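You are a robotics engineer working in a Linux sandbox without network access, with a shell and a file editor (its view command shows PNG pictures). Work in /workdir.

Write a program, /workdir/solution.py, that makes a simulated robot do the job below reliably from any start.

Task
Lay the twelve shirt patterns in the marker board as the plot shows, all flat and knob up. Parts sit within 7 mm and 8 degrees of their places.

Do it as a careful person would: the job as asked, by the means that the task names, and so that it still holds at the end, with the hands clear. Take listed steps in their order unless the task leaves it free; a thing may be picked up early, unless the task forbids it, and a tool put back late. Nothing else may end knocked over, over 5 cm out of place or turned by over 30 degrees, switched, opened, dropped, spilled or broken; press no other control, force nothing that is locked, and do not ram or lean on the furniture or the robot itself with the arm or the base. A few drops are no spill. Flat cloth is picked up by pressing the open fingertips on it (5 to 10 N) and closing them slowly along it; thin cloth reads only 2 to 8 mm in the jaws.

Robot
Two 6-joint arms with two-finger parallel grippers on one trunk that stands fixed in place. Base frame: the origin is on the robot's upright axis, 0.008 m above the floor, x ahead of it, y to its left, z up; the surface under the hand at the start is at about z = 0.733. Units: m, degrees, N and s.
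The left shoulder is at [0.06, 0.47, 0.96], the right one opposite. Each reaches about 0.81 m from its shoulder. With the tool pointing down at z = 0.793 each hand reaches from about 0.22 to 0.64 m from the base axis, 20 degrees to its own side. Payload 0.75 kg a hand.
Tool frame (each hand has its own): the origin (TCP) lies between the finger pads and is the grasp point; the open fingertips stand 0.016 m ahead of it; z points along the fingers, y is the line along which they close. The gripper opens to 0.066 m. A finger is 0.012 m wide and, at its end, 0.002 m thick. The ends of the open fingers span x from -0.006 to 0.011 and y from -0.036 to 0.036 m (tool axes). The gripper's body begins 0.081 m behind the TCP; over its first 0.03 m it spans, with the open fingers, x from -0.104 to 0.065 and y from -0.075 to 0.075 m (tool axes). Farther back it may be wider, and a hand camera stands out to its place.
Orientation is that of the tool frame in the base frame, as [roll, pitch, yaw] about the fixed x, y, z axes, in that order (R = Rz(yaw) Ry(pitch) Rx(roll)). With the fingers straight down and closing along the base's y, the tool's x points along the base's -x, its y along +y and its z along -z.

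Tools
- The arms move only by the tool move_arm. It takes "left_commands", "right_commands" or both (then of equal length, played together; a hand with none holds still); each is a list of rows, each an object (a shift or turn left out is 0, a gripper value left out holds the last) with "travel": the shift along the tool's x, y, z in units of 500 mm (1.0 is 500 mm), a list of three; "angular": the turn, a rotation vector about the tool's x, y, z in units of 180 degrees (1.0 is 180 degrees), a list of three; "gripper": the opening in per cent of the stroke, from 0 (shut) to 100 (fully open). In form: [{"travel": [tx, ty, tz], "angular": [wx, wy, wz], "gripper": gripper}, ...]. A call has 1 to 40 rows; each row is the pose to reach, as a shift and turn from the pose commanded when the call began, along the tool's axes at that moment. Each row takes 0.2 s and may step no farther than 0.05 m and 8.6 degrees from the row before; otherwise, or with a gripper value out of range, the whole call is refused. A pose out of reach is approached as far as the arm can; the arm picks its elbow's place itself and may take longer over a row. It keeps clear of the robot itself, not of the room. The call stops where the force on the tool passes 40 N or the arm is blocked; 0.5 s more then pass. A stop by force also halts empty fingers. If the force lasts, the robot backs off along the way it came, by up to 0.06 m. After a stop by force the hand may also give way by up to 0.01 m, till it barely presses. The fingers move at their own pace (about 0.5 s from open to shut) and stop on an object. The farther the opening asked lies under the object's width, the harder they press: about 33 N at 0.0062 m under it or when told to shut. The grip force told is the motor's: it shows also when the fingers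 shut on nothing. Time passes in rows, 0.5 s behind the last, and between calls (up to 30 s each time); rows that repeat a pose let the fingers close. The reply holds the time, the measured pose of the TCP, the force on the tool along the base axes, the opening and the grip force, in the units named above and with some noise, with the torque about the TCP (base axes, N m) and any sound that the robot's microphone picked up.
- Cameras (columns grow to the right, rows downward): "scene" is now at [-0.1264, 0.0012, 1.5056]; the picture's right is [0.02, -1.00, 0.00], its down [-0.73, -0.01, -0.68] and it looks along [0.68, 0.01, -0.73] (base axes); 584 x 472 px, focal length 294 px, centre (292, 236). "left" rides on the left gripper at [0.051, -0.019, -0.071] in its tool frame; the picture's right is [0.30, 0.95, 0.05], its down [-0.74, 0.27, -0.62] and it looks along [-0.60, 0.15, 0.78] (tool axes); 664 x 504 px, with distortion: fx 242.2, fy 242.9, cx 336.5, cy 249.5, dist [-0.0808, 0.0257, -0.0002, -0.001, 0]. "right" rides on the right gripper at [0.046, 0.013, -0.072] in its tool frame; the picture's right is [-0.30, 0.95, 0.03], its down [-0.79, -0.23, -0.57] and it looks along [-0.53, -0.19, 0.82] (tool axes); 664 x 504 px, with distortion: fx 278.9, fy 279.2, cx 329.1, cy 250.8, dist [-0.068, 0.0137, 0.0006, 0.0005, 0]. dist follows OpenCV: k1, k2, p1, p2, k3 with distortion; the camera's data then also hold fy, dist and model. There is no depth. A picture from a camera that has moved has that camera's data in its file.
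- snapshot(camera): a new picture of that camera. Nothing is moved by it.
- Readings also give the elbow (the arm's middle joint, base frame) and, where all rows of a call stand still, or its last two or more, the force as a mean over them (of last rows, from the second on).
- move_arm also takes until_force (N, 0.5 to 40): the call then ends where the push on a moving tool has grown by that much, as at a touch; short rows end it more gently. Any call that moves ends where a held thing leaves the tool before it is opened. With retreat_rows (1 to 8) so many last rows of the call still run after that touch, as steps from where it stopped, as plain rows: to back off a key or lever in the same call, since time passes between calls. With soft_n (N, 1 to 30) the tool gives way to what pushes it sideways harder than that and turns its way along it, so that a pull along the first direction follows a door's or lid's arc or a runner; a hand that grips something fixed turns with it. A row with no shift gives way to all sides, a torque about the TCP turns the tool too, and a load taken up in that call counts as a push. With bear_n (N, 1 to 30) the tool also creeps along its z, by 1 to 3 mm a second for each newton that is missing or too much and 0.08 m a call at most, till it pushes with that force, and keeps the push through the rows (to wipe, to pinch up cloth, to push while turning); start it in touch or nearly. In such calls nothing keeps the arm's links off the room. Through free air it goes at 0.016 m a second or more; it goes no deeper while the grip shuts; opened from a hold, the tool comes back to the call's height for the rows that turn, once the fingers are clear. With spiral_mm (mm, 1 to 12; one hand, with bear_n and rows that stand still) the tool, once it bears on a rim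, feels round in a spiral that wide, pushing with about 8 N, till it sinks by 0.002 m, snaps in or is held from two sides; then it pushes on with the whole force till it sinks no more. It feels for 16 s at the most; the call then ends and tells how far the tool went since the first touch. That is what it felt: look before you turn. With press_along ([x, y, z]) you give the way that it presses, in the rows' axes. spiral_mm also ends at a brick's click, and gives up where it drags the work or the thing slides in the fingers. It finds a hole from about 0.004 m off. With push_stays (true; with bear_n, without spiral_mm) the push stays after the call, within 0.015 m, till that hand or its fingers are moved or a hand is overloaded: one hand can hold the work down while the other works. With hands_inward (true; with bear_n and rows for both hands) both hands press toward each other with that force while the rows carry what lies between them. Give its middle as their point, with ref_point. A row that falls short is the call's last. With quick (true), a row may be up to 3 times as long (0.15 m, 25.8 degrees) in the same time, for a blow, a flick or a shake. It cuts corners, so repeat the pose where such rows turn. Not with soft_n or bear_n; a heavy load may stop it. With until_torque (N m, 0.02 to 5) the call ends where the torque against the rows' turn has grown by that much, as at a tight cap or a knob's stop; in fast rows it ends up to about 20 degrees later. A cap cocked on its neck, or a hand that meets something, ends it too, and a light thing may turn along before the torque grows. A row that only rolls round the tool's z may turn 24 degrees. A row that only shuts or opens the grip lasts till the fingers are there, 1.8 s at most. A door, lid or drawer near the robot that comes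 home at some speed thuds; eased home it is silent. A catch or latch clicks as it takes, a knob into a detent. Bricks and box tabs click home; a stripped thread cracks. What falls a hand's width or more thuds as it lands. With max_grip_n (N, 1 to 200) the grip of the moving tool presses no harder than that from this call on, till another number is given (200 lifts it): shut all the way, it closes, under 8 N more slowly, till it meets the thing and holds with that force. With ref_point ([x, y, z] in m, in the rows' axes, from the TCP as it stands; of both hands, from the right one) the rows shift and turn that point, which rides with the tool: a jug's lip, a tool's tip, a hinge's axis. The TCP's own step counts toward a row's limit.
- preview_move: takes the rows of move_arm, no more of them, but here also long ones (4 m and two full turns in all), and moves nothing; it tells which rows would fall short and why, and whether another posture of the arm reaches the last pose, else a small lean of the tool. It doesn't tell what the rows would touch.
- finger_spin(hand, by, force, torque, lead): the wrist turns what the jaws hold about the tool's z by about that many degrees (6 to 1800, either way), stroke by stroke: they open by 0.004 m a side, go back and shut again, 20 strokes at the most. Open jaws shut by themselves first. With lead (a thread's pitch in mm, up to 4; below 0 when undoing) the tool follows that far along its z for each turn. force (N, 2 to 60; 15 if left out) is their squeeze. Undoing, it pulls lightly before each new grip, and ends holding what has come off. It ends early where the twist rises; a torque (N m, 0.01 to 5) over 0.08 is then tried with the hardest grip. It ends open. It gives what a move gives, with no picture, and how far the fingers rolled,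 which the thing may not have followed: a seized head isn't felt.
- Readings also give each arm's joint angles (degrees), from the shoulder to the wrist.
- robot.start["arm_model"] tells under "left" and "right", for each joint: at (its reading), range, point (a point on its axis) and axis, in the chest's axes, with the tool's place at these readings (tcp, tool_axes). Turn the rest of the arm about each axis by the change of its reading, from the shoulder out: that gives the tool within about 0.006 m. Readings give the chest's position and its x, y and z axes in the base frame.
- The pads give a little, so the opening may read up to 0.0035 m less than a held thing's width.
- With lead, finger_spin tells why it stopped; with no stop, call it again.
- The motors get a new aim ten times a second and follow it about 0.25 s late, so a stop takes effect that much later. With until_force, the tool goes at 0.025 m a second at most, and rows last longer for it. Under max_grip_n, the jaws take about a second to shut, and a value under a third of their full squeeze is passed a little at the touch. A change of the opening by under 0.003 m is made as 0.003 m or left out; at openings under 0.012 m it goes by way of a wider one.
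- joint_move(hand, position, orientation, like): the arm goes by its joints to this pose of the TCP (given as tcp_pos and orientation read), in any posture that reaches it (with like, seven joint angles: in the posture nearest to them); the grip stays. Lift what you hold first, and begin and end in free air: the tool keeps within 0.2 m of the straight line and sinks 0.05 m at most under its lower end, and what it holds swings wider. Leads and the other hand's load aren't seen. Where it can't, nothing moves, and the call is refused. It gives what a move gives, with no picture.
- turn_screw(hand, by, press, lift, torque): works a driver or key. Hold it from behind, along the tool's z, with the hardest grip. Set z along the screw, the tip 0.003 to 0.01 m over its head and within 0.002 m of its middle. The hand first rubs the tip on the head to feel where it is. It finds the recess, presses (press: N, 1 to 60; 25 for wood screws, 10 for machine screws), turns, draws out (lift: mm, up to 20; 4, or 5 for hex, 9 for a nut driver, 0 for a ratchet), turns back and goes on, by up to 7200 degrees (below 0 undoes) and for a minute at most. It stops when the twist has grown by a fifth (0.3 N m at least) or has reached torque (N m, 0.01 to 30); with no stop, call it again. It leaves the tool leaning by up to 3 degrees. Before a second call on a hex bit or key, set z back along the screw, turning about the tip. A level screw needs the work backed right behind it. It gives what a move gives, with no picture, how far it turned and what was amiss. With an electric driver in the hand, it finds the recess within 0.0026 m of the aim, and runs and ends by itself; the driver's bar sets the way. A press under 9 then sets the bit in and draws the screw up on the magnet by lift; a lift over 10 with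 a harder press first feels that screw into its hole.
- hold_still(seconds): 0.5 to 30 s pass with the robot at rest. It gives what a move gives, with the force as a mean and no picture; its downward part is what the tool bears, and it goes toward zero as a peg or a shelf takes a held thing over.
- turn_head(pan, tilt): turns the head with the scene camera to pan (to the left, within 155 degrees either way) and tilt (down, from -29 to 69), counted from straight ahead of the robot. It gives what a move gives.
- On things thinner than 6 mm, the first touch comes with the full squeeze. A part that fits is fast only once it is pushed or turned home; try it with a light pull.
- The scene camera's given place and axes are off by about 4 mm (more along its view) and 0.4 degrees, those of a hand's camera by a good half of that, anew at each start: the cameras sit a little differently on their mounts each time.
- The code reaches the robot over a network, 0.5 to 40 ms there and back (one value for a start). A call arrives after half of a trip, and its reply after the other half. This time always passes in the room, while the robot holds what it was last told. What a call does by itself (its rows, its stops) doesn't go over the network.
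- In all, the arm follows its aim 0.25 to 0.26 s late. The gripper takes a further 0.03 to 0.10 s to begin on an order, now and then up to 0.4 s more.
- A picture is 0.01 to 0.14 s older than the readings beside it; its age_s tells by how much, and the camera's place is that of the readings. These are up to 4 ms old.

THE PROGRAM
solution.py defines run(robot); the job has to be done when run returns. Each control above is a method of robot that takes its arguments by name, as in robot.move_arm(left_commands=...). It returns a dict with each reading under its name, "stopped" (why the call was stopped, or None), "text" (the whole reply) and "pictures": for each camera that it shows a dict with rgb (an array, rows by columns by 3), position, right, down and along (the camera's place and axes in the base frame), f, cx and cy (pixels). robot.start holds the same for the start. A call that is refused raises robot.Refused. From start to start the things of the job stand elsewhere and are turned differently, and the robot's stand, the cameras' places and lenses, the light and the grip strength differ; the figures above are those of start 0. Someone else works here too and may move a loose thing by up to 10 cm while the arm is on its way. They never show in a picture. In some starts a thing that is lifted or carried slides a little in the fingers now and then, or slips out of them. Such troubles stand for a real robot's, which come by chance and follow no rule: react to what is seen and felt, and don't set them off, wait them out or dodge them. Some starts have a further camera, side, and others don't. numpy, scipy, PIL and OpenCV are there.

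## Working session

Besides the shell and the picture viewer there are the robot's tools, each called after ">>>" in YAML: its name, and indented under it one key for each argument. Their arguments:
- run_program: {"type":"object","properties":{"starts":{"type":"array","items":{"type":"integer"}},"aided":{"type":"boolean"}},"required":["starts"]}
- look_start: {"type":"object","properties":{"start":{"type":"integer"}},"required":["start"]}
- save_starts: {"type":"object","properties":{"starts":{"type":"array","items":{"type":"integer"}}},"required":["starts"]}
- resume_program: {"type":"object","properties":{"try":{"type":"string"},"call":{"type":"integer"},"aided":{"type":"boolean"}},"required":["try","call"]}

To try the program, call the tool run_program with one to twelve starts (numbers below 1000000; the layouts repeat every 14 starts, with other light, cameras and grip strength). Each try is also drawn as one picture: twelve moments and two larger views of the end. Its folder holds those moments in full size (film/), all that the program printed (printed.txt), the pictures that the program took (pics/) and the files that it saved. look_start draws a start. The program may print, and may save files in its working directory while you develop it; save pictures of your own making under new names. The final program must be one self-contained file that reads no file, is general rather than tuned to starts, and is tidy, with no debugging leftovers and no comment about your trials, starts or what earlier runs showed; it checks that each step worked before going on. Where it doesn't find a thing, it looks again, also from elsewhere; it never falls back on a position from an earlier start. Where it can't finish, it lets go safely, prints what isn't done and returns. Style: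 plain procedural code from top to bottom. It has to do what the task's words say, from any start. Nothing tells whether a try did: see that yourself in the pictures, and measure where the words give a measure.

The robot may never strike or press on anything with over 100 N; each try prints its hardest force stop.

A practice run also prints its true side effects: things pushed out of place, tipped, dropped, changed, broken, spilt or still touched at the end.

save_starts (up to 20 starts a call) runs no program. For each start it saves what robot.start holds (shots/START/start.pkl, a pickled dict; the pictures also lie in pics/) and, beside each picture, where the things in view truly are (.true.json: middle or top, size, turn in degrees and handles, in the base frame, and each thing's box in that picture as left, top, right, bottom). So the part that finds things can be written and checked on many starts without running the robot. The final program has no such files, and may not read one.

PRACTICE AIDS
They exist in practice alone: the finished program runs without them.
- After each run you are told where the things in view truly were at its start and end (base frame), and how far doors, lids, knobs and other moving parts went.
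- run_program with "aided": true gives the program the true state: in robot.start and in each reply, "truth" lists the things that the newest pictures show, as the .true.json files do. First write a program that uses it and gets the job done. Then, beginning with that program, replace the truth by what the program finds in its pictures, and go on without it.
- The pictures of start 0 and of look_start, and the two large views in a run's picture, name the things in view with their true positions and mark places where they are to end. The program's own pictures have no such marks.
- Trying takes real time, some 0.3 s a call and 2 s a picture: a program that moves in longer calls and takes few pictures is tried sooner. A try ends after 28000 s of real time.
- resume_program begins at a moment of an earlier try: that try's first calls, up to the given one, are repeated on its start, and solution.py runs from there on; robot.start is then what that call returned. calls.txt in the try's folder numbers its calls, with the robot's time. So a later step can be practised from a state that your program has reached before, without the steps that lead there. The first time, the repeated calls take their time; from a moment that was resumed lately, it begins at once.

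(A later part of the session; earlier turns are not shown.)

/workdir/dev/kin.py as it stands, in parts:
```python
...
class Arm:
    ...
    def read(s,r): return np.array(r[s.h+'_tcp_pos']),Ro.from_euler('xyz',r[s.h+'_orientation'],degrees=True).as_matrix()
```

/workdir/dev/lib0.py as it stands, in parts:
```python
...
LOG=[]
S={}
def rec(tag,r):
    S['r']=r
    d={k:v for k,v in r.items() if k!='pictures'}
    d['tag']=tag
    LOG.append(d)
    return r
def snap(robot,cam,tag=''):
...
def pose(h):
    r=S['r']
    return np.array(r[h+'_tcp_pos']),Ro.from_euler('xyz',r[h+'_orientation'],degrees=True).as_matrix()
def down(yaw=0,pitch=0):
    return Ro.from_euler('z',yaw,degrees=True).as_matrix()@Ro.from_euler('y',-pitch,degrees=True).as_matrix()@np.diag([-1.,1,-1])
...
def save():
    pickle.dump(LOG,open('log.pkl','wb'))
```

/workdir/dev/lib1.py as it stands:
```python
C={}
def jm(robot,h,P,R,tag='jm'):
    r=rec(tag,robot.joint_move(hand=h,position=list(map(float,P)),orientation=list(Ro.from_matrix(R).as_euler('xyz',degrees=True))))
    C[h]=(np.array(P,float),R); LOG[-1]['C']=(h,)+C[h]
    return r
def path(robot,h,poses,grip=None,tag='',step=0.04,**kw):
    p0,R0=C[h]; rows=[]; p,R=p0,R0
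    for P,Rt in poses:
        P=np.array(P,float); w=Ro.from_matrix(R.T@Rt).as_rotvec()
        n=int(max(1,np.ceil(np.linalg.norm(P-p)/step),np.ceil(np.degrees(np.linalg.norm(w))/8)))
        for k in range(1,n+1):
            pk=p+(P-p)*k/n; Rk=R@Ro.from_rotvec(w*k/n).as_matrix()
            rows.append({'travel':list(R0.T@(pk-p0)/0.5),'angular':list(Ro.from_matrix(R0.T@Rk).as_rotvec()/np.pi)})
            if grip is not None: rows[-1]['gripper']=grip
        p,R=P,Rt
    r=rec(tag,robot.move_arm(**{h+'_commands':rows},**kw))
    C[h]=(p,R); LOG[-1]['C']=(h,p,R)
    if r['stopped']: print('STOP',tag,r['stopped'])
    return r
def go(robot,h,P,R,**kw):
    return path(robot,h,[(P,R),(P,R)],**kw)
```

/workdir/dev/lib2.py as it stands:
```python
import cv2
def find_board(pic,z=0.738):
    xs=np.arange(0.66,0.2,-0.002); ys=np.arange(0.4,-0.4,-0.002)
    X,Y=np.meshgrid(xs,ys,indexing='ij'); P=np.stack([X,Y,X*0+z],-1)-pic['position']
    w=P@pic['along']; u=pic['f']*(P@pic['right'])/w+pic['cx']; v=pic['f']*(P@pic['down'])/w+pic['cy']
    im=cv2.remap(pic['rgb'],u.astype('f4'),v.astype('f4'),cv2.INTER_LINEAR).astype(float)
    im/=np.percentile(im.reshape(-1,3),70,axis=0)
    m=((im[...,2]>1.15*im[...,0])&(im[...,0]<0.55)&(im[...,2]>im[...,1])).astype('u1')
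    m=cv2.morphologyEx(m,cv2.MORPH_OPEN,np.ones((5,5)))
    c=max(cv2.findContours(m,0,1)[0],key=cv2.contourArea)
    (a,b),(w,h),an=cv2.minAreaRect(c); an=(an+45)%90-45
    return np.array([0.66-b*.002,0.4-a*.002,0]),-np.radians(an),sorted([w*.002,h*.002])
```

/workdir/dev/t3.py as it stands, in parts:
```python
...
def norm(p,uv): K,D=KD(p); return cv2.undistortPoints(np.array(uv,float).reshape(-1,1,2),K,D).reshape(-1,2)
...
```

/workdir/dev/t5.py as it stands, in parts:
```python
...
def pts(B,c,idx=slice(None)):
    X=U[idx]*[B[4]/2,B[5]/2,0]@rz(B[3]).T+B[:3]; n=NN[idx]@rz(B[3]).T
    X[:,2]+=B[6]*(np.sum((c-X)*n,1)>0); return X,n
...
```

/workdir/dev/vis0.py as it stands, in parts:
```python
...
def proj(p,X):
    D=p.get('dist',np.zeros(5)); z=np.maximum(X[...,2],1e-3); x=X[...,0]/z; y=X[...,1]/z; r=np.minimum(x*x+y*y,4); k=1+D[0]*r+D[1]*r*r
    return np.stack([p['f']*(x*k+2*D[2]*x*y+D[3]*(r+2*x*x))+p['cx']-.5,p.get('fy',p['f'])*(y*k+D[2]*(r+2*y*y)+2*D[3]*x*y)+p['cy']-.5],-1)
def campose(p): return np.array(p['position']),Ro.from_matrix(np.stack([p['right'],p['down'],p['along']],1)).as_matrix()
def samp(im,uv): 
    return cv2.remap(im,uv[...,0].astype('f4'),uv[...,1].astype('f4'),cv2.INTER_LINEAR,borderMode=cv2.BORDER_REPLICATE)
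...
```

```bash
cd /workdir/dev && cat > t7.py <<'E'
from t5 import *
def torque(a,q):
    p,R,J=a.fk(q); P,A=a.P,a.A
    ms=[(0.8,(P[1]+P[2])/2,2),(0.7,(P[2]+P[4])/2,4),(0.9,P[4]+(p-P[4])*.45,6)]
    return np.array([sum(m*9.81*np.cross(c-P[j],[0,0,-1])@A[j] for m,c,n in ms if j<n) for j in range(6)])
for s in map(int,sys.argv[1:]):
  st,B,O=pickle.load(open(f'cal{s}b.pkl','rb'))
  for hh in ('left','right'):
    a=Arm(st,hh); D=[]
    for h,l,p,idx,e,m,x in O:
        if h!=hh or (np.bincount(idx//60,minlength=4)>4).sum()<4: continue
        P,R=a.read(l); q=a.ik(P,R,a.q(l)); c0,R0=campose(p)
        D.append((q,torque(a,q),P,R,c0,R0,x))
    print(s,hh,len(D),'mean',np.mean([d[-1] for d in D],0)*np.r_[[1e3]*3,[57.3]*3],'std',np.std([d[-1] for d in D],0)*np.r_[[1e3]*3,[57.3]*3])
    sg=np.r_[[.03]*6,[.003]*3,[.005]*3,[.01]*3,.02,.01,[.01]*6,[.005]*6]
    def res(y):
        y=y*sg; o=[]
        for q,tq,P,R,c0,R0,x in D:
            P1,R1,_=a.fk(q+y[:6]+y[17:23]*tq+y[23:29]*np.tanh(tq/.05))
            c=P1+R1@(R.T@(c0-P)+y[6:9]); Rc=R1@rot(y[9:12])@R.T@R0
            c=rz(y[15])@(c-B[:3]-y[12:15])*(1+y[16])+B[:3]; Rc=rz(y[15])@Rc
            o.append(np.r_[(c-c0-x[:3])*1e3,np.degrees(rv(Rc@(rot(x[3:])@R0).T))])
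        return np.r_[(np.array(o)/[.4,.4,.4,.08,.08,.08]).ravel(),y/sg]
    r=least_squares(res,np.zeros(len(sg)),loss='soft_l1'); y=r.x*sg
    print('  dq',np.degrees(y[:6]),'cam',y[6:9]*1e3,np.degrees(y[9:12]),'board',y[12:15]*1e3,np.degrees(y[15:16]),y[16:17]*100,'\n  flex',np.degrees(y[17:23]),'lash',np.degrees(y[23:29]))
    print('  rms',np.sqrt(np.mean(r.fun[:-len(sg)].reshape(-1,6)**2,0))*[.4,.4,.4,.08,.08,.08])
E
python3 t7.py 0 3
```

```text
0 left 22 mean [  6.8    1.06 -13.76   0.4    0.06  -1.29] std [ 2.79  2.82  0.64  0.22  0.15  0.05]
  dq [-0.17 -0.03  0.63 -0.21  0.1  -1.15] cam [-3.87 -2.    5.4 ] [ 0.14 -0.    0.05] board [-3.81 -0.09  5.56] [-0.27] [-0.72] 
  flex [-0.    0.   -0.11  0.08 -0.04  0.  ] lash [ 0.   -0.    0.02 -0.02  0.03  0.  ]
  rms [ 3.52  4.58  1.63  0.16  0.19  0.05]
0 right 15 mean [ 6.72  3.71 -9.31  4.34  1.84  3.22] std [ 1.81  3.37  1.89  0.96  0.95  0.87]
  dq [-1.41 -0.63 -0.23  4.33 -0.84 -5.51] cam [-0.19 -1.16  0.61] [-0.01  0.05 -0.04] board [-2.63  0.25  0.91] [-0.15] [-2.41] 
  flex [-0.   -0.    0.31  0.25  0.1   0.  ] lash [-0.   -0.02 -0.01  0.01 -0.    0.  ]
  rms [ 1.9   0.94  0.69  0.16  0.21  0.13]
3 left 21 mean [ -4.9  -10.61 -12.36   1.4   -3.17   0.55] std [ 1.8   1.93  2.13  0.78  0.5   0.74]
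  dq [ 1.35  0.88 -0.35 -3.55 -1.5   2.1 ] cam [-0.13 -0.91 -0.16] [ 0.29  0.15 -0.03] board [ 4.11  3.65  8.22] [ 0.16] [ 0.16] 
  flex [-0.   -0.04  0.04 -0.26 -0.02  0.  ] lash [ 0.    0.02 -0.01  0.06  0.04  0.  ]
  rms [ 1.02  1.17  0.89  0.25  0.15  0.22]
3 right 11 mean [  1.55  -3.22 -11.18   1.71   1.76  -1.04] std [ 1.14  2.    1.64  0.2   0.22  0.42]
  dq [-0.99 -0.07  0.32  2.53  0.8  -0.21] cam [ 1.29 -0.18  0.19] [ 0.16 -0.01  0.  ] board [-0.24  4.43  9.95] [-0.01] [-1.22] 
  flex [ 0.   -0.01 -0.17  0.08  0.25  0.  ] lash [ 0.   -0.    0.01 -0.04  0.03  0.01]
  rms [ 1.16  0.49  0.75  0.06  0.13  0.07]
```

```bash
cd /workdir/dev && cat >> t7.py <<'E'
    F=r.fun[:-len(sg)].reshape(-1,6)*[.4,.4,.4,.08,.08,.08]
    print('  mad',np.median(np.abs(F),0)*1.48)
    if hh=='left':
        for d,f in list(zip(D,F))[:22]: print('    ',np.degrees(d[0]).round().astype(int),f)
E
python3 t7.py 0 3 | grep -v -e flex -e dq -e rms
```

```text
0 left 22 mean [  6.8    1.06 -13.76   0.4    0.06  -1.29] std [ 2.79  2.82  0.64  0.22  0.15  0.05]
  mad [ 0.65  0.68  0.35  0.1   0.09  0.05]
     [ 45  49  47   9  96   5] [-0.5  -0.67  0.02  0.08  0.01 -0.  ]
     [50 44 45 -8 99 48] [ 0.62  0.08  0.16  0.    0.05  0.07]
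     [ 54  43  66  -8  74 102] [ 0.37  2.06  0.4  -0.33  0.05  0.06]
     [ 57  35  69 -14  71  79] [ 0.51 -0.08  0.21  0.03  0.05 -0.07]
     [ 48  62  16  -3 110  11] [ 0.38 -0.24  0.32  0.02  0.05  0.03]
     [ 39  14  90   6  64 -45] [ 1.8   0.74  0.35 -0.07  0.33 -0.04]
     [  37   57   16   13  107 -132] [ 0.84  0.46 -1.06 -0.2   0.08  0.08]
     [  47   65   16    2  107    0] [ 0.23 -0.74  0.47  0.04  0.04  0.03]
     [ 48  28  68   7  81  33] [-0.15  0.13 -0.27 -0.08 -0.04 -0.  ]
     [53 28 66 -2 75 86] [-0.83 -0.47 -0.47  0.03 -0.23 -0.02]
     [ 55  81 -25 -12 123 131] [-16.24  21.26  -7.43  -0.55   0.65  -0.05]
     [55 34 62 -5 76 62] [ 0.14  0.54  0.07 -0.01 -0.07 -0.02]
     [  42   55   17    9  112   20] [-1.02  0.04  0.12 -0.15 -0.23  0.02]
     [ 40  17  86   3  61 -52] [-0.55  0.83 -0.84 -0.14 -0.11 -0.  ]
     [  45   36   60    6   75 -130] [ 0.1  -0.32 -0.14  0.03  0.01  0.04]
     [ 43  15 103   0  43 -48] [ 0.17  0.08  0.35  0.05  0.13 -0.08]
     [ 55  20  96 -17  47  22] [-0.39 -0.08  0.14  0.08 -0.05 -0.11]
     [ 48  42  61   4  76  59] [ 0.13  0.01  0.08 -0.    0.08 -0.01]
     [ 50  35  68   0  71  99] [ 0.02 -0.46 -0.33  0.06 -0.01  0.02]
     [  50   52   38    0   92  144] [-0.59  0.14 -0.03 -0.1  -0.19  0.06]
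     [ 44  45  41   9  90  63] [-1.11 -0.61 -0.18  0.06 -0.15  0.04]
     [  48   62   16    3  106   13] [ 0.25 -0.75  0.14  0.09 -0.04 -0.01]
0 right 15 mean [ 6.72  3.71 -9.31  4.34  1.84  3.22] std [ 1.81  3.37  1.89  0.96  0.95  0.87]
  mad [ 1.84  0.65  0.6   0.08  0.2   0.14]
3 left 21 mean [ -4.9  -10.61 -12.36   1.4   -3.17   0.55] std [ 1.8   1.93  2.13  0.78  0.5   0.74]
  mad [ 0.73  0.32  0.75  0.09  0.11  0.19]
     [ 43  44  56   9  91   3] [-0.01 -0.22 -0.17 -0.01 -0.01 -0.02]
     [ 53  38  73  -8  71 101] [-1.8  -1.34 -2.15  0.5  -0.04 -0.36]
     [ 56  31  76 -14  68  79] [ 0.23 -0.18  0.88 -0.02  0.09 -0.16]
     [ 35  14  90   8  67 -52] [-1.14  1.57 -1.21 -0.04 -0.08 -0.05]
     [ 44  51  39  -1  93 -78] [-0.28 -3.9  -0.09  0.4  -0.09  0.19]
     [  35   55   21   13  107 -137] [ 0.71  0.17 -0.51 -0.14  0.26  0.45]
     [ 46  59  29   3 103  -2] [ 3.24  2.4  -0.59 -0.79  0.36 -0.34]
     [ 46  27  68   8  84  31] [ 0.95  0.76 -0.17 -0.04  0.05  0.01]
     [ 51  27  67   0  78  84] [ 0.17  0.18  0.37  0.06 -0.06  0.  ]
     [ 53  62  16 -10 106 139] [-0.01 -0.07  0.99 -0.11  0.01  0.22]
     [54 36 60 -5 80 66] [ 0.87 -0.04  0.72 -0.02  0.06  0.01]
     [  41   56   15   10  115   23] [-0.49 -0.06 -2.21  0.2   0.32  0.41]
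     [ 38  17  86   3  65 -49] [-1.63  0.6  -0.87  0.   -0.22 -0.06]
     [ 48  56  17  -3 116 -59] [-0.7   1.25  0.79 -0.47 -0.07  0.23]
     [  43   36   60    6   78 -128] [-0.13 -0.63  0.03  0.07  0.11  0.04]
     [ 42  14 103   0  47 -46] [ 0.51 -0.39  0.05  0.02  0.24 -0.24]
     [ 54  20  96 -15  52  22] [ 0.46 -0.03  0.93 -0.11  0.14 -0.32]
     [ 46  42  62   5  78  61] [-0.22 -0.05  0.14  0.01 -0.01 -0.06]
     [  48   35   68    0   74  102] [-0.29 -0.25  0.14  0.06  0.05 -0.07]
     [  48   52   39    1   94  146] [-0.17 -0.07  0.44 -0.05  0.03  0.07]
     [ 42  45  40   9  94  65] [ 0.51  0.12 -0.16  0.02  0.    0.13]
3 right 11 mean [  1.55  -3.22 -11.18   1.71   1.76  -1.04] std [ 1.14  2.    1.64  0.2   0.22  0.42]
  mad [ 0.44  0.5   0.56  0.05  0.04  0.09]
```

```bash
cd /workdir/dev && cat > t8.py <<'E'
from t5 import *
def torque(a,q):
    p,R,J=a.fk(q); P,A=a.P,a.A
    ms=[(0.8,(P[1]+P[2])/2,2),(0.7,(P[2]+P[4])/2,4),(0.9,P[4]+(p-P[4])*.45-R[:,0]*.01,6)]
    return np.array([sum(m*9.81*np.cross(c-P[j],[0,0,-1])@A[j] for m,c,n in ms if j<n) for j in range(6)])
for s in (0,3):
  st,B0,O=pickle.load(open(f'cal{s}b.pkl','rb'))
  L=pickle.load(open(f'../runs/005_start{s}/log.pkl','rb'))
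  for hh in ('left','right'):
    a=Arm(st,hh); D=[]
    seq=[l for l in L if 'C' in l and l['C'][0]==hh]; prev={l['clock']:np.sign(a.q(l)-a.q(k)) for k,l in zip(seq,seq[1:])}
    for h,l,p,idx,e,m,x in O:
        if h!=hh: continue
        P,R=a.read(l); q=a.q(l); c0,R0=campose(p)
        # linearised pixel residuals
        def f(z):
            B=B0.copy(); B[6]+=z[6]; X,_=pts(B,c0+x[:3],idx); return np.sum((proj(p,(X-c0-x[:3]-z[:3])@(rot(z[3:6])@rot(x[3:])@R0))-e)*m,1)+z[7]
        r0=f(np.zeros(8)); J=np.stack([(f(np.eye(8)[i]*1e-5)-r0)/1e-5 for i in range(8)],1); w=1/np.sqrt(1+(r0/.2)**2)/.35
        D.append((q,torque(a,q),P,R,c0,R0,x,r0*w,J*w[:,None],prev[l['clock']],a.fk(q)))
    for name,use in [('off',''),('+flex','f'),('+gain','g'),('+sincos','gc'),('+lashdir','d'),('+lashgrav','l'),('+link','k'),('flex+gain','fg'),('fgl','fgl'),('fgd','fgd'),('all','fgcdlk')]:
        u=lambda c:1 if c in use else 1e-6
        sg=np.r_[[.05]*6,[.003]*3,[.005]*3,[.01]*3,.02,.004,[.02*u('f')]*6,[.005*u('l')]*6,[.02*u('g')]*6,[.02*u('c')]*12,[.003*u('d')]*6,.003,.2,[.005*u('k')]*3]
        def res(y):
            y=y*sg; o=[]
            for q,tq,P,R,c0,R0,x,r0,J,dr,(Pq,Rq,_) in D:
                P1,R1,_=a.fk(q+y[:6]+y[17:23]*tq+y[23:29]*np.tanh(tq/.02)+y[29:35]*q+y[35:41]*np.sin(q)+y[41:47]*np.cos(q)+y[47:53]*dr)
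                P1=P1-Pq+P+y[55]*(a.P[2]-a.P[1])+y[56]*(a.P[4]-a.P[2])+y[57]*np.cross([0,0,1],P-a.P[0]); R1=R1@Rq.T@R
                c=P1+R1@(R.T@(c0-P)+y[6:9]); Rc=R1@rot(y[9:12])@R.T@R0
                c=rz(y[15])@(c-B0[:3]-y[12:15])*(1+y[16])+B0[:3]; Rc=rz(y[15])@Rc
                z=np.r_[c-c0-x[:3],cv2.Rodrigues(Rc@(rot(x[3:])@R0).T)[0].ravel(),y[53:55]]
                o.append(J@z)
            return np.r_[np.concatenate(o),y/sg]
        y=np.zeros(len(sg)); act=np.where(sg>1e-6)[0]
        for it in range(3):
            r=res(y); Jy=np.stack([(res(y+np.eye(len(y))[i]*1e-2)-r)/1e-2 for i in act],1); y[act]-=np.linalg.lstsq(Jy,r,rcond=None)[0]
        r=res(y); y=y*sg
        print(s,hh,name,'chi2/pic %.1f'%(r@r/len(D)),end=' | ' if name!='all' else '\n')
    print('  dq',np.degrees(y[:6]),'cam',y[6:9]*1e3,np.degrees(y[9:12]),'board',y[12:15]*1e3,y[16:17]*100,'hf',(B0[6]+y[53])*1e3,y[54],'link',y[55:]*100,'\n  flex',np.degrees(y[17:23]),'lashg',np.degrees(y[23:29]),'lashd',np.degrees(y[47:53]),'\n  gain',np.degrees(y[29:35]),'sin',np.degrees(y[35:41]),'cos',np.degrees(y[41:47]))
E
time python3 t8.py
```

```text
0 left off chi2/pic 34.2 | 0 left +flex chi2/pic 29.9 | 0 left +gain chi2/pic 25.3 | 0 left +sincos chi2/pic 20.3 | 0 left +lashdir chi2/pic 27.1 | 0 left +lashgrav chi2/pic 31.8 | 0 left +link chi2/pic 30.0 | 0 left flex+gain chi2/pic 24.1 | 0 left fgl chi2/pic 23.4 | 0 left fgd chi2/pic 20.4 | 0 left all chi2/pic 12.0
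  dq [ 2.16 -0.99  1.07 -0.46  0.42 -1.1 ] cam [-3.86 -2.01  4.04] [ 0.13 -0.07 -0.  ] board [-4.19 -1.07 10.37] [-0.14] hf -3.4653966358426747 0.05079296212241468 link [ 0.31 -0.06 -0.17] 
  flex [ 0.    0.21 -0.04 -0.22 -0.51 -0.05] lashg [ 0.   -0.01  0.01  0.01  0.03  0.05] lashd [ 0.01 -0.   -0.01  0.01  0.01  0.02] 
  gain [-0.09 -0.22 -0.58  0.25 -0.04 -0.03] sin [-1.73 -0.97 -0.11 -0.36  0.05 -0.02] cos [-1.53  0.02 -0.57  0.32  0.16  0.06]
0 right off chi2/pic 41.3 | 0 right +flex chi2/pic 37.6 | 0 right +gain chi2/pic 33.3 | 0 right +sincos chi2/pic 28.3 | 0 right +lashdir chi2/pic 37.2 | 0 right +lashgrav chi2/pic 39.1 | 0 right +link chi2/pic 40.3 | 0 right flex+gain chi2/pic 29.6 | 0 right fgl chi2/pic 28.3 | 0 right fgd chi2/pic 27.0 | 0 right all chi2/pic 19.3
  dq [-2.1   1.09  0.25  4.24 -1.14 -5.55] cam [-1.28 -2.44 -0.49] [-0.12  0.2  -0.1 ] board [ 2.29 -6.26  7.32] [-0.39] hf 2.9842768421598698 0.14865709911168776 link [-0.94  0.46 -0.07] 
  flex [ 0.   -0.16  0.28 -1.27 -1.02  0.36] lashg [-0.    0.01  0.   -0.01  0.04  0.11] lashd [ 0.01  0.02 -0.01  0.03 -0.01  0.01] 
  gain [-0.3  -1.65 -0.58 -0.2   0.76  0.13] sin [ 0.48  1.72  0.43 -0.83 -1.   -0.24] cos [-0.01 -1.2   0.41  0.13  1.83 -0.06]
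3 left off chi2/pic 265.5 | 3 left +flex chi2/pic 247.9 | 3 left +gain chi2/pic 242.0 | 3 left +sincos chi2/pic 208.8 | 3 left +lashdir chi2/pic 246.6 | 3 left +lashgrav chi2/pic 255.7 | 3 left +link chi2/pic 262.9 | 3 left flex+gain chi2/pic 219.1 | 3 left fgl chi2/pic 209.3 | 3 left fgd chi2/pic 199.6 | 3 left all chi2/pic 162.0
  dq [ 1.58 -0.32 -5.87 -4.77  6.86  2.66] cam [ 1.14 -1.37 -6.79] [ 0.24  0.25  0.28] board [ 10.     6.72  13.88] [-0.44] hf -8.487920318639771 -0.3047102216850831 link [ 0.21  0.07  0.52] 
  flex [ 0.   -0.59  1.06 -1.17 -2.04  0.22] lashg [ 0.   -0.   -0.06  0.01 -0.05  0.05] lashd [ 0.01  0.03 -0.02  0.02 -0.04  0.05] 
  gain [-0.22  5.6   0.54 -0.44 -4.22 -0.04] sin [-0.66 -1.77 -0.07  0.   -1.47  0.1 ] cos [-0.33  4.51  1.2   1.44 -3.57  0.06]
3 right off chi2/pic 63.2 | 3 right +flex chi2/pic 57.5 | 3 right +gain chi2/pic 45.8 | 3 right +sincos chi2/pic 39.9 | 3 right +lashdir chi2/pic 54.4 | 3 right +lashgrav chi2/pic 59.4 | 3 right +link chi2/pic 60.4 | 3 right flex+gain chi2/pic 37.1 | 3 right fgl chi2/pic 36.1 | 3 right fgd chi2/pic 34.4 | 3 right all chi2/pic 24.2
  dq [-0.12 -2.46  5.57 -2.27  0.87 -0.69] cam [ 1.29 -1.34 -3.44] [ 0.12 -0.13  0.02] board [  2.67   0.56  15.28] [-0.46] hf 4.388070504883018 0.9402206900448582 link [-0.97  0.47  0.89] 
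  flex [ 0.    0.58 -1.16  1.68  0.67  1.1 ] lashg [ 0.   -0.03  0.06 -0.02  0.07  0.06] lashd [ 0.03  0.05  0.04  0.   -0.02  0.  ] 
  gain [ 0.18 -1.44 -1.34  0.9  -0.46 -0.21] sin [-1.23 -2.    0.23  1.45  1.53  0.29] cos [-1.21 -1.06 -1.01  4.54 -0.31  0.08]
real	0m19.763s
user	0m32.757s
sys	0m0.350s
```

```bash
cd /workdir/dev && cat > t4.py <<'E'
import pickle,sys; from kin import *
L=[l for l in pickle.load(open(f'../runs/005_start3/log.pkl','rb')) if 'cam' in l]
b=[l['pictures'][l['cam']]['rgb'][...,::-1] for l in L if l['tag']=='snap board']
a=cv2.imread('../runs/003_start0/pics/020_left.png'); c=cv2.imread('../runs/003_start0/pics/026_left.png')
g=lambda v:np.clip(v*1.8,0,255).astype('u1')
V=[a[0:200,464:664],c[0:200,0:200],g(b[0][20:220,400:600]),g(b[3][150:350,350:550]),g(b[29][20:220,130:330]),g(b[6][60:260,420:620])]
ims=[cv2.resize(v,None,fx=2.8,fy=2.8,interpolation=cv2.INTER_CUBIC) for v in V]
cv2.imwrite('a.png',np.vstack([np.hstack(ims[i:i+3]) for i in range(0,6,3)]))
E
python3 t4.py
```

```text
(no output)
```

View /workdir/dev/a.png

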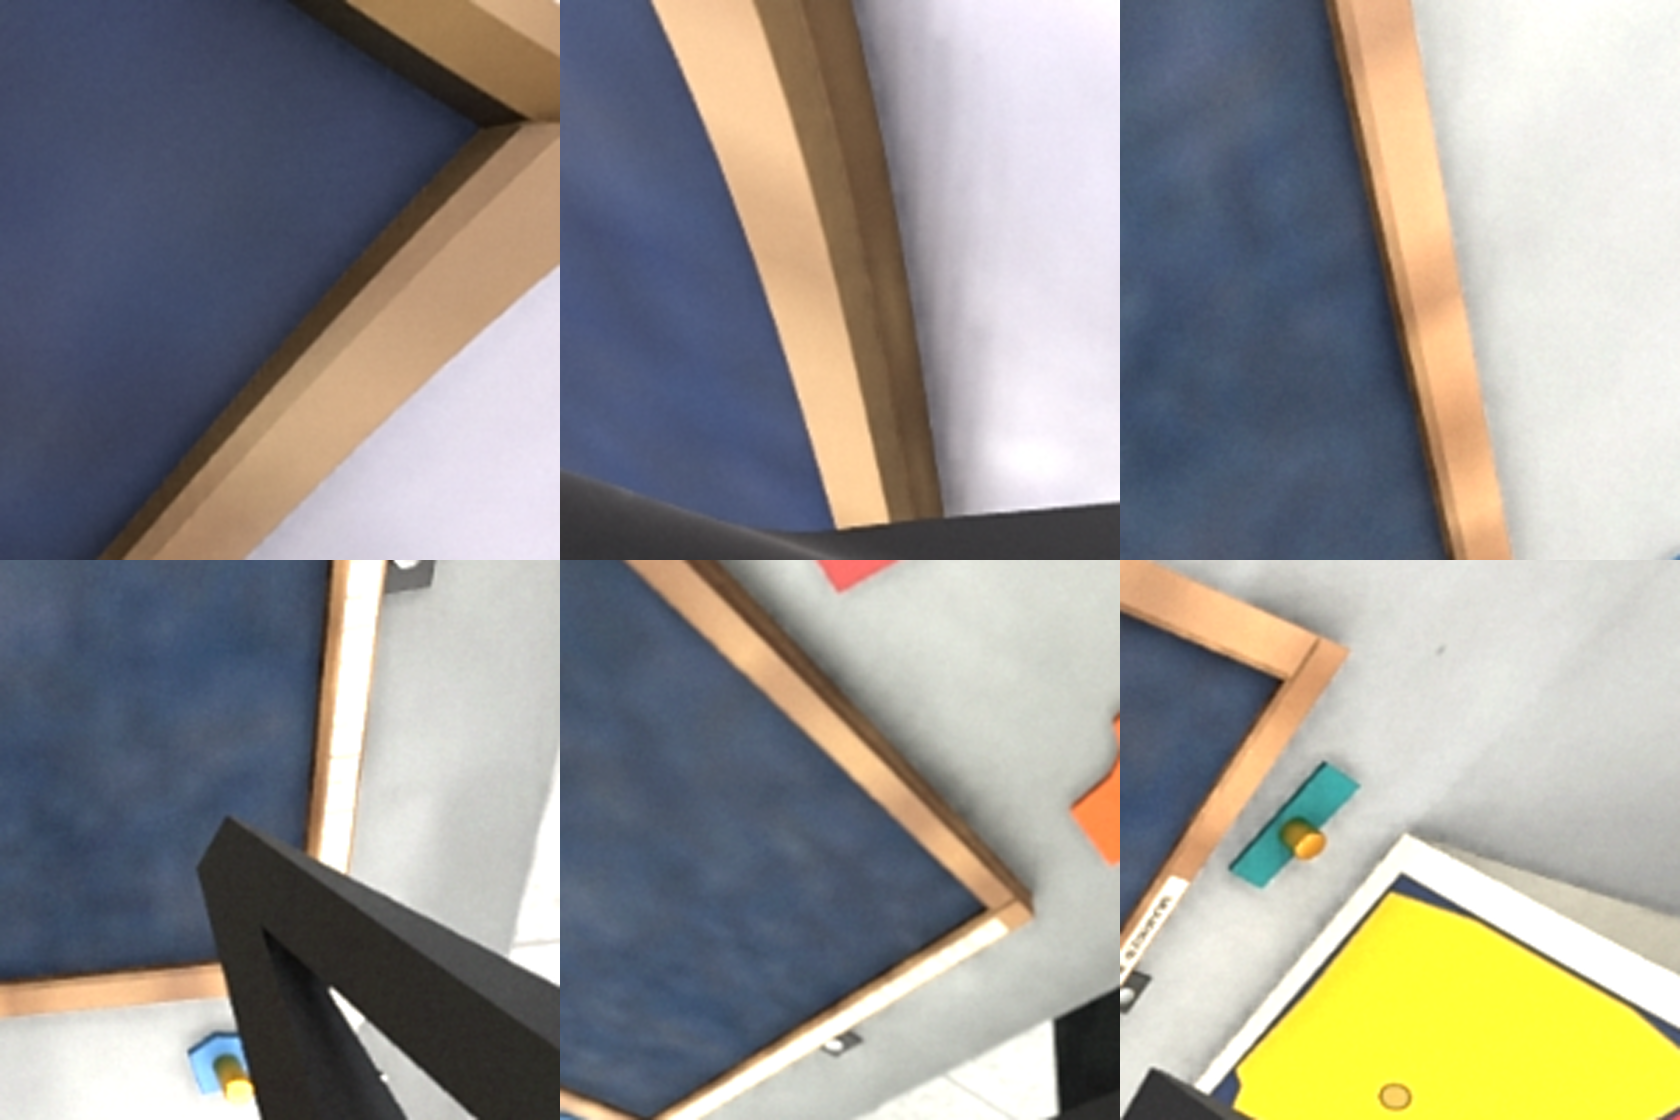

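```bash
cd /workdir/dev && df -h /workdir | tail -1 && cat > t9.py <<'E'
import pickle; from vis0 import *
np.set_printoptions(precision=2,suppress=True,linewidth=200,sign=' ')
V=[]
for s in range(14):
    st=pickle.load(open(f'../shots/{s}/start.pkl','rb'))
    for h in ('left','right'):
        P,R=Arm(st,h).read(st); p=st['pictures'][h]; c,Rc=campose(p); V.append((p,R.T@(c-P),R.T@Rc,st[h+'_width']))
def verts(f,w,sg):
    # tip rect x0,x1,y0,y1,z ; base rect at z=-15
    o=[[x,sg*(w/2*1e3+y),z] for (x0,x1,y0,y1,x2,x3,z) in ((f[0],f[1],f[2],f[3],f[0],f[1],f[4]),(f[5],f[6],f[7],f[8],f[5],f[9],-10)) for x,y in ((x0,y0),(x1,y0),(x3,y1),(x2,y1))]
    return np.array(o)/1e3
f0=np.array([-6,6,0,2,16,-11,11,0,12,11.]); f=f0.copy(); X=np.zeros((len(V),6))
for rng in (30,20,10,5,3,2):
    M=[]
    for k,(p,c,R,w) in enumerate(V):
        g=np.log(p['rgb'].astype('f4').max(2)+20); g=p['rgb'].astype('f4').mean(2); mm=[]
        for sg in (1,-1):
            v=verts(f,w,sg); pr=lambda v:proj(p,(v-c-X[k,:3]/1e3)@(rot(np.radians(X[k,3:]))@R)); u=pr(v)
            hl=cv2.convexHull(u.astype('f4'),returnPoints=False).ravel()
            for a,b in zip(hl,np.roll(hl,-1)):
                if a>3 and b>3: continue
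                n=int(np.linalg.norm(u[a]-u[b])/5)
                if n<1: continue
                t=(np.arange(n)+1)/(n+1); q=pr(v[a]+t[:,None]*(v[b]-v[a])); d=u[b]-u[a]; m=np.array([d[1],-d[0]])/np.linalg.norm(d); m*=np.sign(m@(u[a]-u.mean(0)))
                s=np.arange(-rng-4,rng+4.1,.5); P=samp(g,q[:,None]+s[None,:,None]*m); G=ndi.gaussian_filter1d(P,1.5,axis=1,order=1)*2
                okc=(np.roll(P,7,1)<90)&(abs(s)<=rng); j=np.clip(np.argmax(G*okc,1),1,len(s)-2); i=np.arange(n); A,B,C=G[i,j-1],G[i,j],G[i,j+1]
                e=q+m*(s[j]+.25*(A-C)/(A-2*B+C-1e-9))[:,None]
                mm+=[(sg,a,b,t[i],*e[i],*m) for i in range(n) if B[i]>6 and okc[i,j[i]] and B[i]>=max(A[i],C[i])]
        M.append(np.array(mm))
    def one(f,x,k):
        p,c,R,w=V[k]; m=M[k]; v=verts(f,w,1); a,b=m[:,1].astype(int),m[:,2].astype(int); P=v[a]+m[:,3:4]*(v[b]-v[a]); P[:,1]*=m[:,0]
        return np.sum((proj(p,(P-c-x[:3]/1e3)@(rot(np.radians(x[3:]))@R))-m[:,4:6])*m[:,6:],1)
    def res(y):
        r=np.concatenate([one(y[:10],y[10+6*k:16+6*k],k) for k in range(len(V))])/(rng/6)
        return np.r_[np.sign(r)*np.sqrt(np.log1p(r*r)),(y[10:].reshape(-1,6)/[2,2,2,.15,.15,.15]).ravel(),(y[:10]-f0)/(3 if rng<25 else .1)]
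    r=least_squares(res,np.r_[f,X.ravel()],max_nfev=8); f=r.x[:10]; X=r.x[10:].reshape(-1,6); print(rng,f,np.median(np.abs(r.fun))*rng/6)
print(X[:8]); print(X.mean(0),X.std(0)); print('cam axes std',np.std([X[k,:3]@V[k][2] for k in range(len(V))],0))
pickle.dump((f,X),open('finger.pkl','wb'))
L=pickle.load(open('../runs/003_start0/log.pkl','rb')); l=[l for l in L if 'cam' in l][-1]
V.append((l['pictures']['left'],V[0][1],V[0][2],l['last']['left_width'])); X=np.r_[X,X[:1]]
ims=[]
for k in (0,1,28):
    p,c,R,w=V[k]; im=np.ascontiguousarray((255*(p['rgb'][...,::-1]/255)**.6).astype('u1'))
    for sg in (1,-1):
        u=proj(p,(verts(f,w,sg)-c-X[k,:3]/1e3)@(rot(np.radians(X[k,3:]))@R))
        for a,b in [(i,(i+1)%4) for i in range(4)]+[(i,i+4) for i in range(4)]+[(4+i,4+(i+1)%4) for i in range(4)]: cv2.line(im,tuple((u[a]*16).astype(int)),tuple((u[b]*16).astype(int)),(0,0,255),1,16,4)
    ims.append(im)
cv2.imwrite('a.png',np.hstack(ims))
pickle.dump((V,X),open('fingerviews.pkl','wb'))
E
time python3 t9.py
```

```text
/dev/vda        252G  1.8G   80G   3% /
30 [ -5.87   5.89   0.11   1.96  15.97 -10.87  11.     0.32  12.02  11.02] 1.0503557140926212
20 [ -1.68   8.13  -0.31   1.42  15.23 -11.15  11.     2.51  13.4   12.83] 0.4124223866245517
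10 [ -1.71   8.09  -0.3    1.53  15.17 -10.8   11.     2.25  13.1   12.95] 0.18488581928543335
5 [ -1.78   8.1   -0.24   1.4   15.25 -10.56  11.     2.12  12.73  13.09] 0.11582792924449763
3 [ -1.73   8.05  -0.27   1.66  15.13 -10.43  11.     2.05  12.45  13.18] 0.09227965689825969
2 [ -1.72   8.16  -0.26   1.33  15.15 -10.31  11.     2.    12.13  13.29] 0.08084848664832515
[[-4.26 -1.59  3.6   0.19 -0.01 -0.22]
 [-1.24 -1.79 -0.24 -0.08 -0.03  0.31]
 [ 0.5   1.46 -2.    0.12  0.15 -0.16]
 [ 0.33  3.13  1.06  0.01  0.01 -0.01]
 [-3.91  1.53  4.02  0.2   0.05 -0.33]
 [-0.28 -1.34 -0.34  0.07  0.04 -0.03]
 [-0.3  -1.24 -1.43  0.14  0.04 -0.12]
 [ 1.27  0.22 -1.61  0.02 -0.05  0.09]]
[-0.15  0.77  0.02  0.02 -0.   -0.05] [ 1.67  1.85  2.49  0.12  0.07  0.24]
cam axes std [ 1.86  1.24  2.73]
real	0m20.788s
user	0m25.451s
sys	0m0.174s
```

View /workdir/dev/a.png

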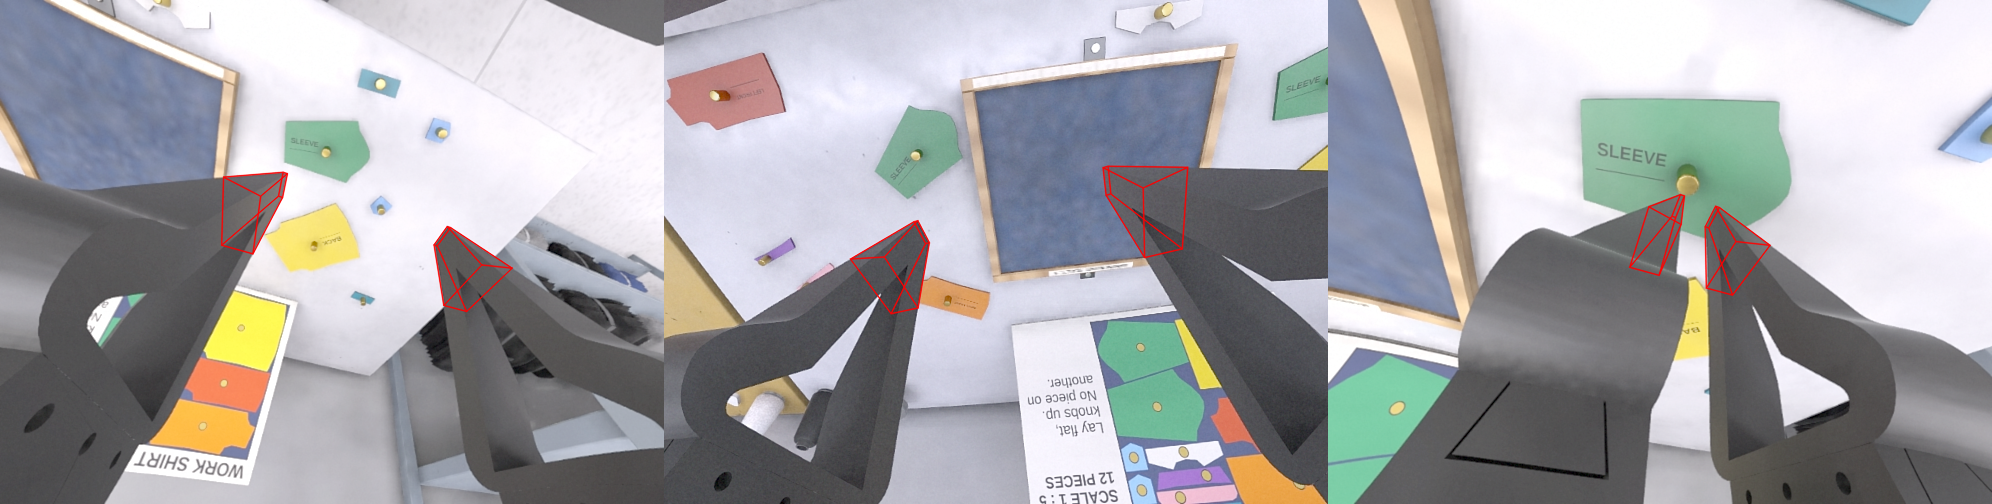

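```bash
cd /workdir && cat > dev/lib3.py <<'E'
JOINTS = [0, 1, 3, 4, 5, 6]
ARMS = {}
def rot(v): return cv2.Rodrigues(np.asarray(v, float))[0]
def rotvec(R): return Ro.from_matrix(R).as_rotvec()
def wrap(a): return (a + np.pi) % (2 * np.pi) - np.pi
def chain(arm, q):
    R, t, axes, points = np.eye(3), np.zeros(3), [], []
    for axis, point, angle in zip(arm['axes'], arm['points'], q):
        axes.append(R @ axis); points.append(R @ point + t)
        turn = rot(axis * angle)
        t, R = t + R @ (point - turn @ point), R @ turn
    return R @ arm['tcp'] + t, R @ arm['tool'], np.array(axes), np.array(points)
def load_arm(start, hand):
    m = start['arm_model'][hand]; chest = np.array(start['chest position'])
    axes = np.array(m['axis'])[JOINTS]
    arm = dict(axes=axes / np.linalg.norm(axes, axis=1)[:, None], points=np.array(m['point'])[JOINTS] + chest, tcp=m['tcp'] + chest, tool=Ro.from_matrix(np.array(m['tool_axes']).T).as_matrix())
    arm['tcp'], arm['tool'], arm['axes'], arm['points'] = chain(arm, -np.radians(m['at'])[JOINTS])
    arm['raw']=dict(arm)
    arm['axes'], arm['tool'] = np.round(arm['axes']), np.round(arm['tool'])
    arm['points'][:, 1] = arm['tcp'][1] = arm['points'][1, 1]
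    arm['points'][3:, 0] = arm['tcp'][0] = arm['points'][2, 0]
    ARMS[hand] = arm
def ik(arm, p, R):
    shoulder, elbow, wrist = arm['points'][[1, 2, 4]]
    upper, fore = np.linalg.norm(elbow - shoulder), np.linalg.norm(wrist - elbow)
    w = p - R[:, 2] * np.linalg.norm(arm['tcp'] - wrist) - shoulder
    c = (w @ w - upper**2 - fore**2) / (2 * upper * fore)
    bend = np.arccos(np.clip(c, -1, 1))
    crank = np.arctan2(*(elbow - shoulder)[[0, 2]])
    heading = np.arctan2(w[1], w[0])
    q1 = np.arctan2(np.hypot(w[0], w[1]), w[2]) - np.arctan2(fore * np.sin(bend), upper + fore * np.cos(bend)) - crank
    M = (rot([0, 0, heading]) @ rot([0, q1 + bend + crank, 0])).T @ R @ arm['tool'].T
    q = np.array([heading, q1, bend + crank, np.arctan2(M[1, 2], M[0, 2]), np.arccos(np.clip(M[2, 2],-1,1)), np.arctan2(M[2, 1], -M[2, 0])])
    return q * arm['axes'].sum(1)
def okq(q): return np.degrees(q[2])>26 and np.degrees(q[1])<68 and abs(np.degrees(q[5]))<165 and 8<np.degrees(q[4])<120 and abs(np.degrees(q[3]))<90
E
python3 - <<'E'
import pickle
for f in ('lib0','lib1','lib2','lib3'): exec(open(f'/workdir/dev/{f}.py').read())
np.set_printoptions(precision=5,suppress=True,linewidth=200)
for s in (0,5):
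  st=pickle.load(open(f'/workdir/shots/{s}/start.pkl','rb'))
  for h in ('left','right'):
    load_arm(st,h); a=ARMS[h]; print(a['raw']['points'][[1,2,4]].ravel(),a['raw']['tcp'],a['axes'].sum(1)); S['r']=st
    q=ik(a,*pose(h)); print(np.degrees(q),st['arm_model'][h]['at'],chain(a,q)[0]-pose(h)[0])
print(a['tool'],a['axes'].tolist())
E
cat dev/lib0.py dev/lib1.py dev/lib2.py dev/lib3.py > solution.py; cat >> solution.py <<'E'
Q={}
def jpath(robot,h,qs,**kw):
    a=ARMS[h]; poses=[]; q=Q[h]
    for q1 in qs:
        n=1
        while True:
            ps=[chain(a,q+(q1-q)*k/n)[:2] for k in range(n+1)]
            if all(np.linalg.norm(u[0]-v[0])<0.039 and np.linalg.norm(rotvec(u[1].T@v[1]))<np.radians(7.9) for u,v in zip(ps,ps[1:])): break
            n+=1
        poses+=ps[1:]; q=q1
    for i in range(0,len(poses),40): r=path(robot,h,poses[i:i+40],**kw)
    Q[h]=q; LOG[-1]['qc']=q
    if any('reach' in k for k in r):
        print([(k,r[k]) for k in r if 'reach' in k]); p,R=pose(h); jm(robot,h,p+[0,0,.03],R); Q[h]=ik(a,p+[0,0,.03],R)
def view(robot,h,P,R,tag,**kw):
    q=ik(ARMS[h],np.array(P,float),R)
    if okq(q):
        jpath(robot,h,[q,q],**kw)
        if tag: snap(robot,h,tag)
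        return True
def run(robot):
    rec('start',robot.start)
    for h,sg in (('right',-1),('left',1)):
        load_arm(robot.start,h); jm(robot,h,[0.30,sg*0.55,1.05],down()); Q[h]=ik(ARMS[h],*C[h])
    r=snap(robot,'scene'); T=r['truth']
    B,a,_=find_board(r['pictures']['scene'])
    rng=np.random.default_rng(0)
    for h,sg in (('left',1),('right',-1)):
        for P,yaw,pit in (([0.30,sg*0.48,0.98],0,0),([0.48,sg*0.48,1.0],0,10),([0.46,sg*0.24,1.0],0,10),([0.30,sg*0.22,0.98],0,0)):
            view(robot,h,P,down(yaw,pit),'survey')
        for k in range(16):
          for _ in range(50):
            yaw=-sg*45+[0,40,80,120,60,0,-40,-80,-120,-60][k%10]+rng.uniform(-15,15)
            z=rng.uniform(0.85,0.98) if k<10 else 0.81; pit=rng.uniform(-12,15); d=0.03 if k<10 else 0.1
            P=B+[rng.uniform(-d,d),rng.uniform(-d,d),z]-(z-0.73)*np.tan(np.radians(20+pit))*np.array([np.cos(np.radians(yaw)),np.sin(np.radians(yaw)),0])
            if P[0]>0.3 and view(robot,h,P,down(yaw,pit)@Ro.from_euler('x',rng.uniform(-10,10),degrees=True).as_matrix(),'board',grip=100 if k<10 else [15,40][k%2]): break
        for P,R in ((B+[-0.06,sg*0.07,0.82],down(-sg*45)),(B+[0.05,0,0.82],down(-sg*45,25))):
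            view(robot,h,P,R,''); q0=Q[h]
            for k in range(22): jpath(robot,h,[q0+np.radians(rng.uniform(-1,1,6)*[.8,1.5,1.2,1.2,1.2,1.2])]*(1+k%2),tag='fine')
        view(robot,h,B+[-0.05,sg*0.05,0.9],down(),'')
        for t in T:
            if 'pattern' in t['name'] and t['centre'][1]*sg>0:
                x,y=t['centre'][:2]; hd=np.degrees(np.arctan2(y-sg*.47,x-.06))
                for yaw,z,g in ((0,0.85,40),(-sg*50,0.805,15)):
                    if x<0.3: z+=0.03; x=max(x,0.28)
                    view(robot,h,[x,y,z],down(yaw),'piece '+t['name'],grip=g) or view(robot,h,[x-.02,y,z+.01],down(hd,35),'piece '+t['name'],grip=g)
        view(robot,h,[0.40,sg*0.4,0.9],down(),'')
        view(robot,h,[0.30,sg*0.55,1.05],down(),'')
    save()
E
```

```text
[0.0602  0.47    0.9599  0.11978 0.47    1.25994 0.11978 0.47    1.55992] [0.11978 0.47    1.75964] [-1.  1.  1. -1.  1. -1.]
[ 23.53192 -12.74588 115.5912    0.00452  77.91624  23.52911] [23.49, -12.7, 0.0, 115.55, 0.06, 77.97, 23.45] [0. 0. 0.]
[ 0.0602  -0.47     0.9599   0.11978 -0.47     1.25987  0.11978 -0.47     1.55984] [ 0.11978 -0.47     1.75958] [1. 1. 1. 1. 1. 1.]
[56.00638 35.59028 47.76034 -0.00964 97.73099 55.80046] [56.01, 35.71, 0.0, 47.62, 0.01, 97.78, 55.7] [ 0. -0. -0.]
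[0.06    0.4699  0.96    0.11956 0.4699  1.26    0.11956 0.4699  1.56003] [0.11956 0.4699  1.75975] [-1.  1.  1. -1.  1. -1.]
[50.70604 10.00594 73.73381 -0.05984 97.11842 50.49602] [50.68, 10.05, 0.0, 73.68, -0.01, 97.17, 50.49] [ 0. -0.  0.]
[ 0.06    -0.4701   0.96     0.11952 -0.4701   1.25999  0.11952 -0.4701   1.56006] [ 0.11952 -0.4701   1.7598 ] [1. 1. 1. 1. 1. 1.]
[60.95607 18.05346 68.23458 -0.09099 94.69265 60.74626] [60.93, 18.12, 0.0, 68.11, 0.0, 94.76, 60.67] [ 0.  0. -0.]
[[ 1. -0. -0.]
 [ 0.  1.  0.]
 [ 0. -0.  1.]] [[0.0, 0.0, 1.0], [0.0, 1.0, 0.0], [0.0, 1.0, -0.0], [0.0, 0.0, 1.0], [0.0, 1.0, -0.0], [0.0, -0.0, 1.0]]
```

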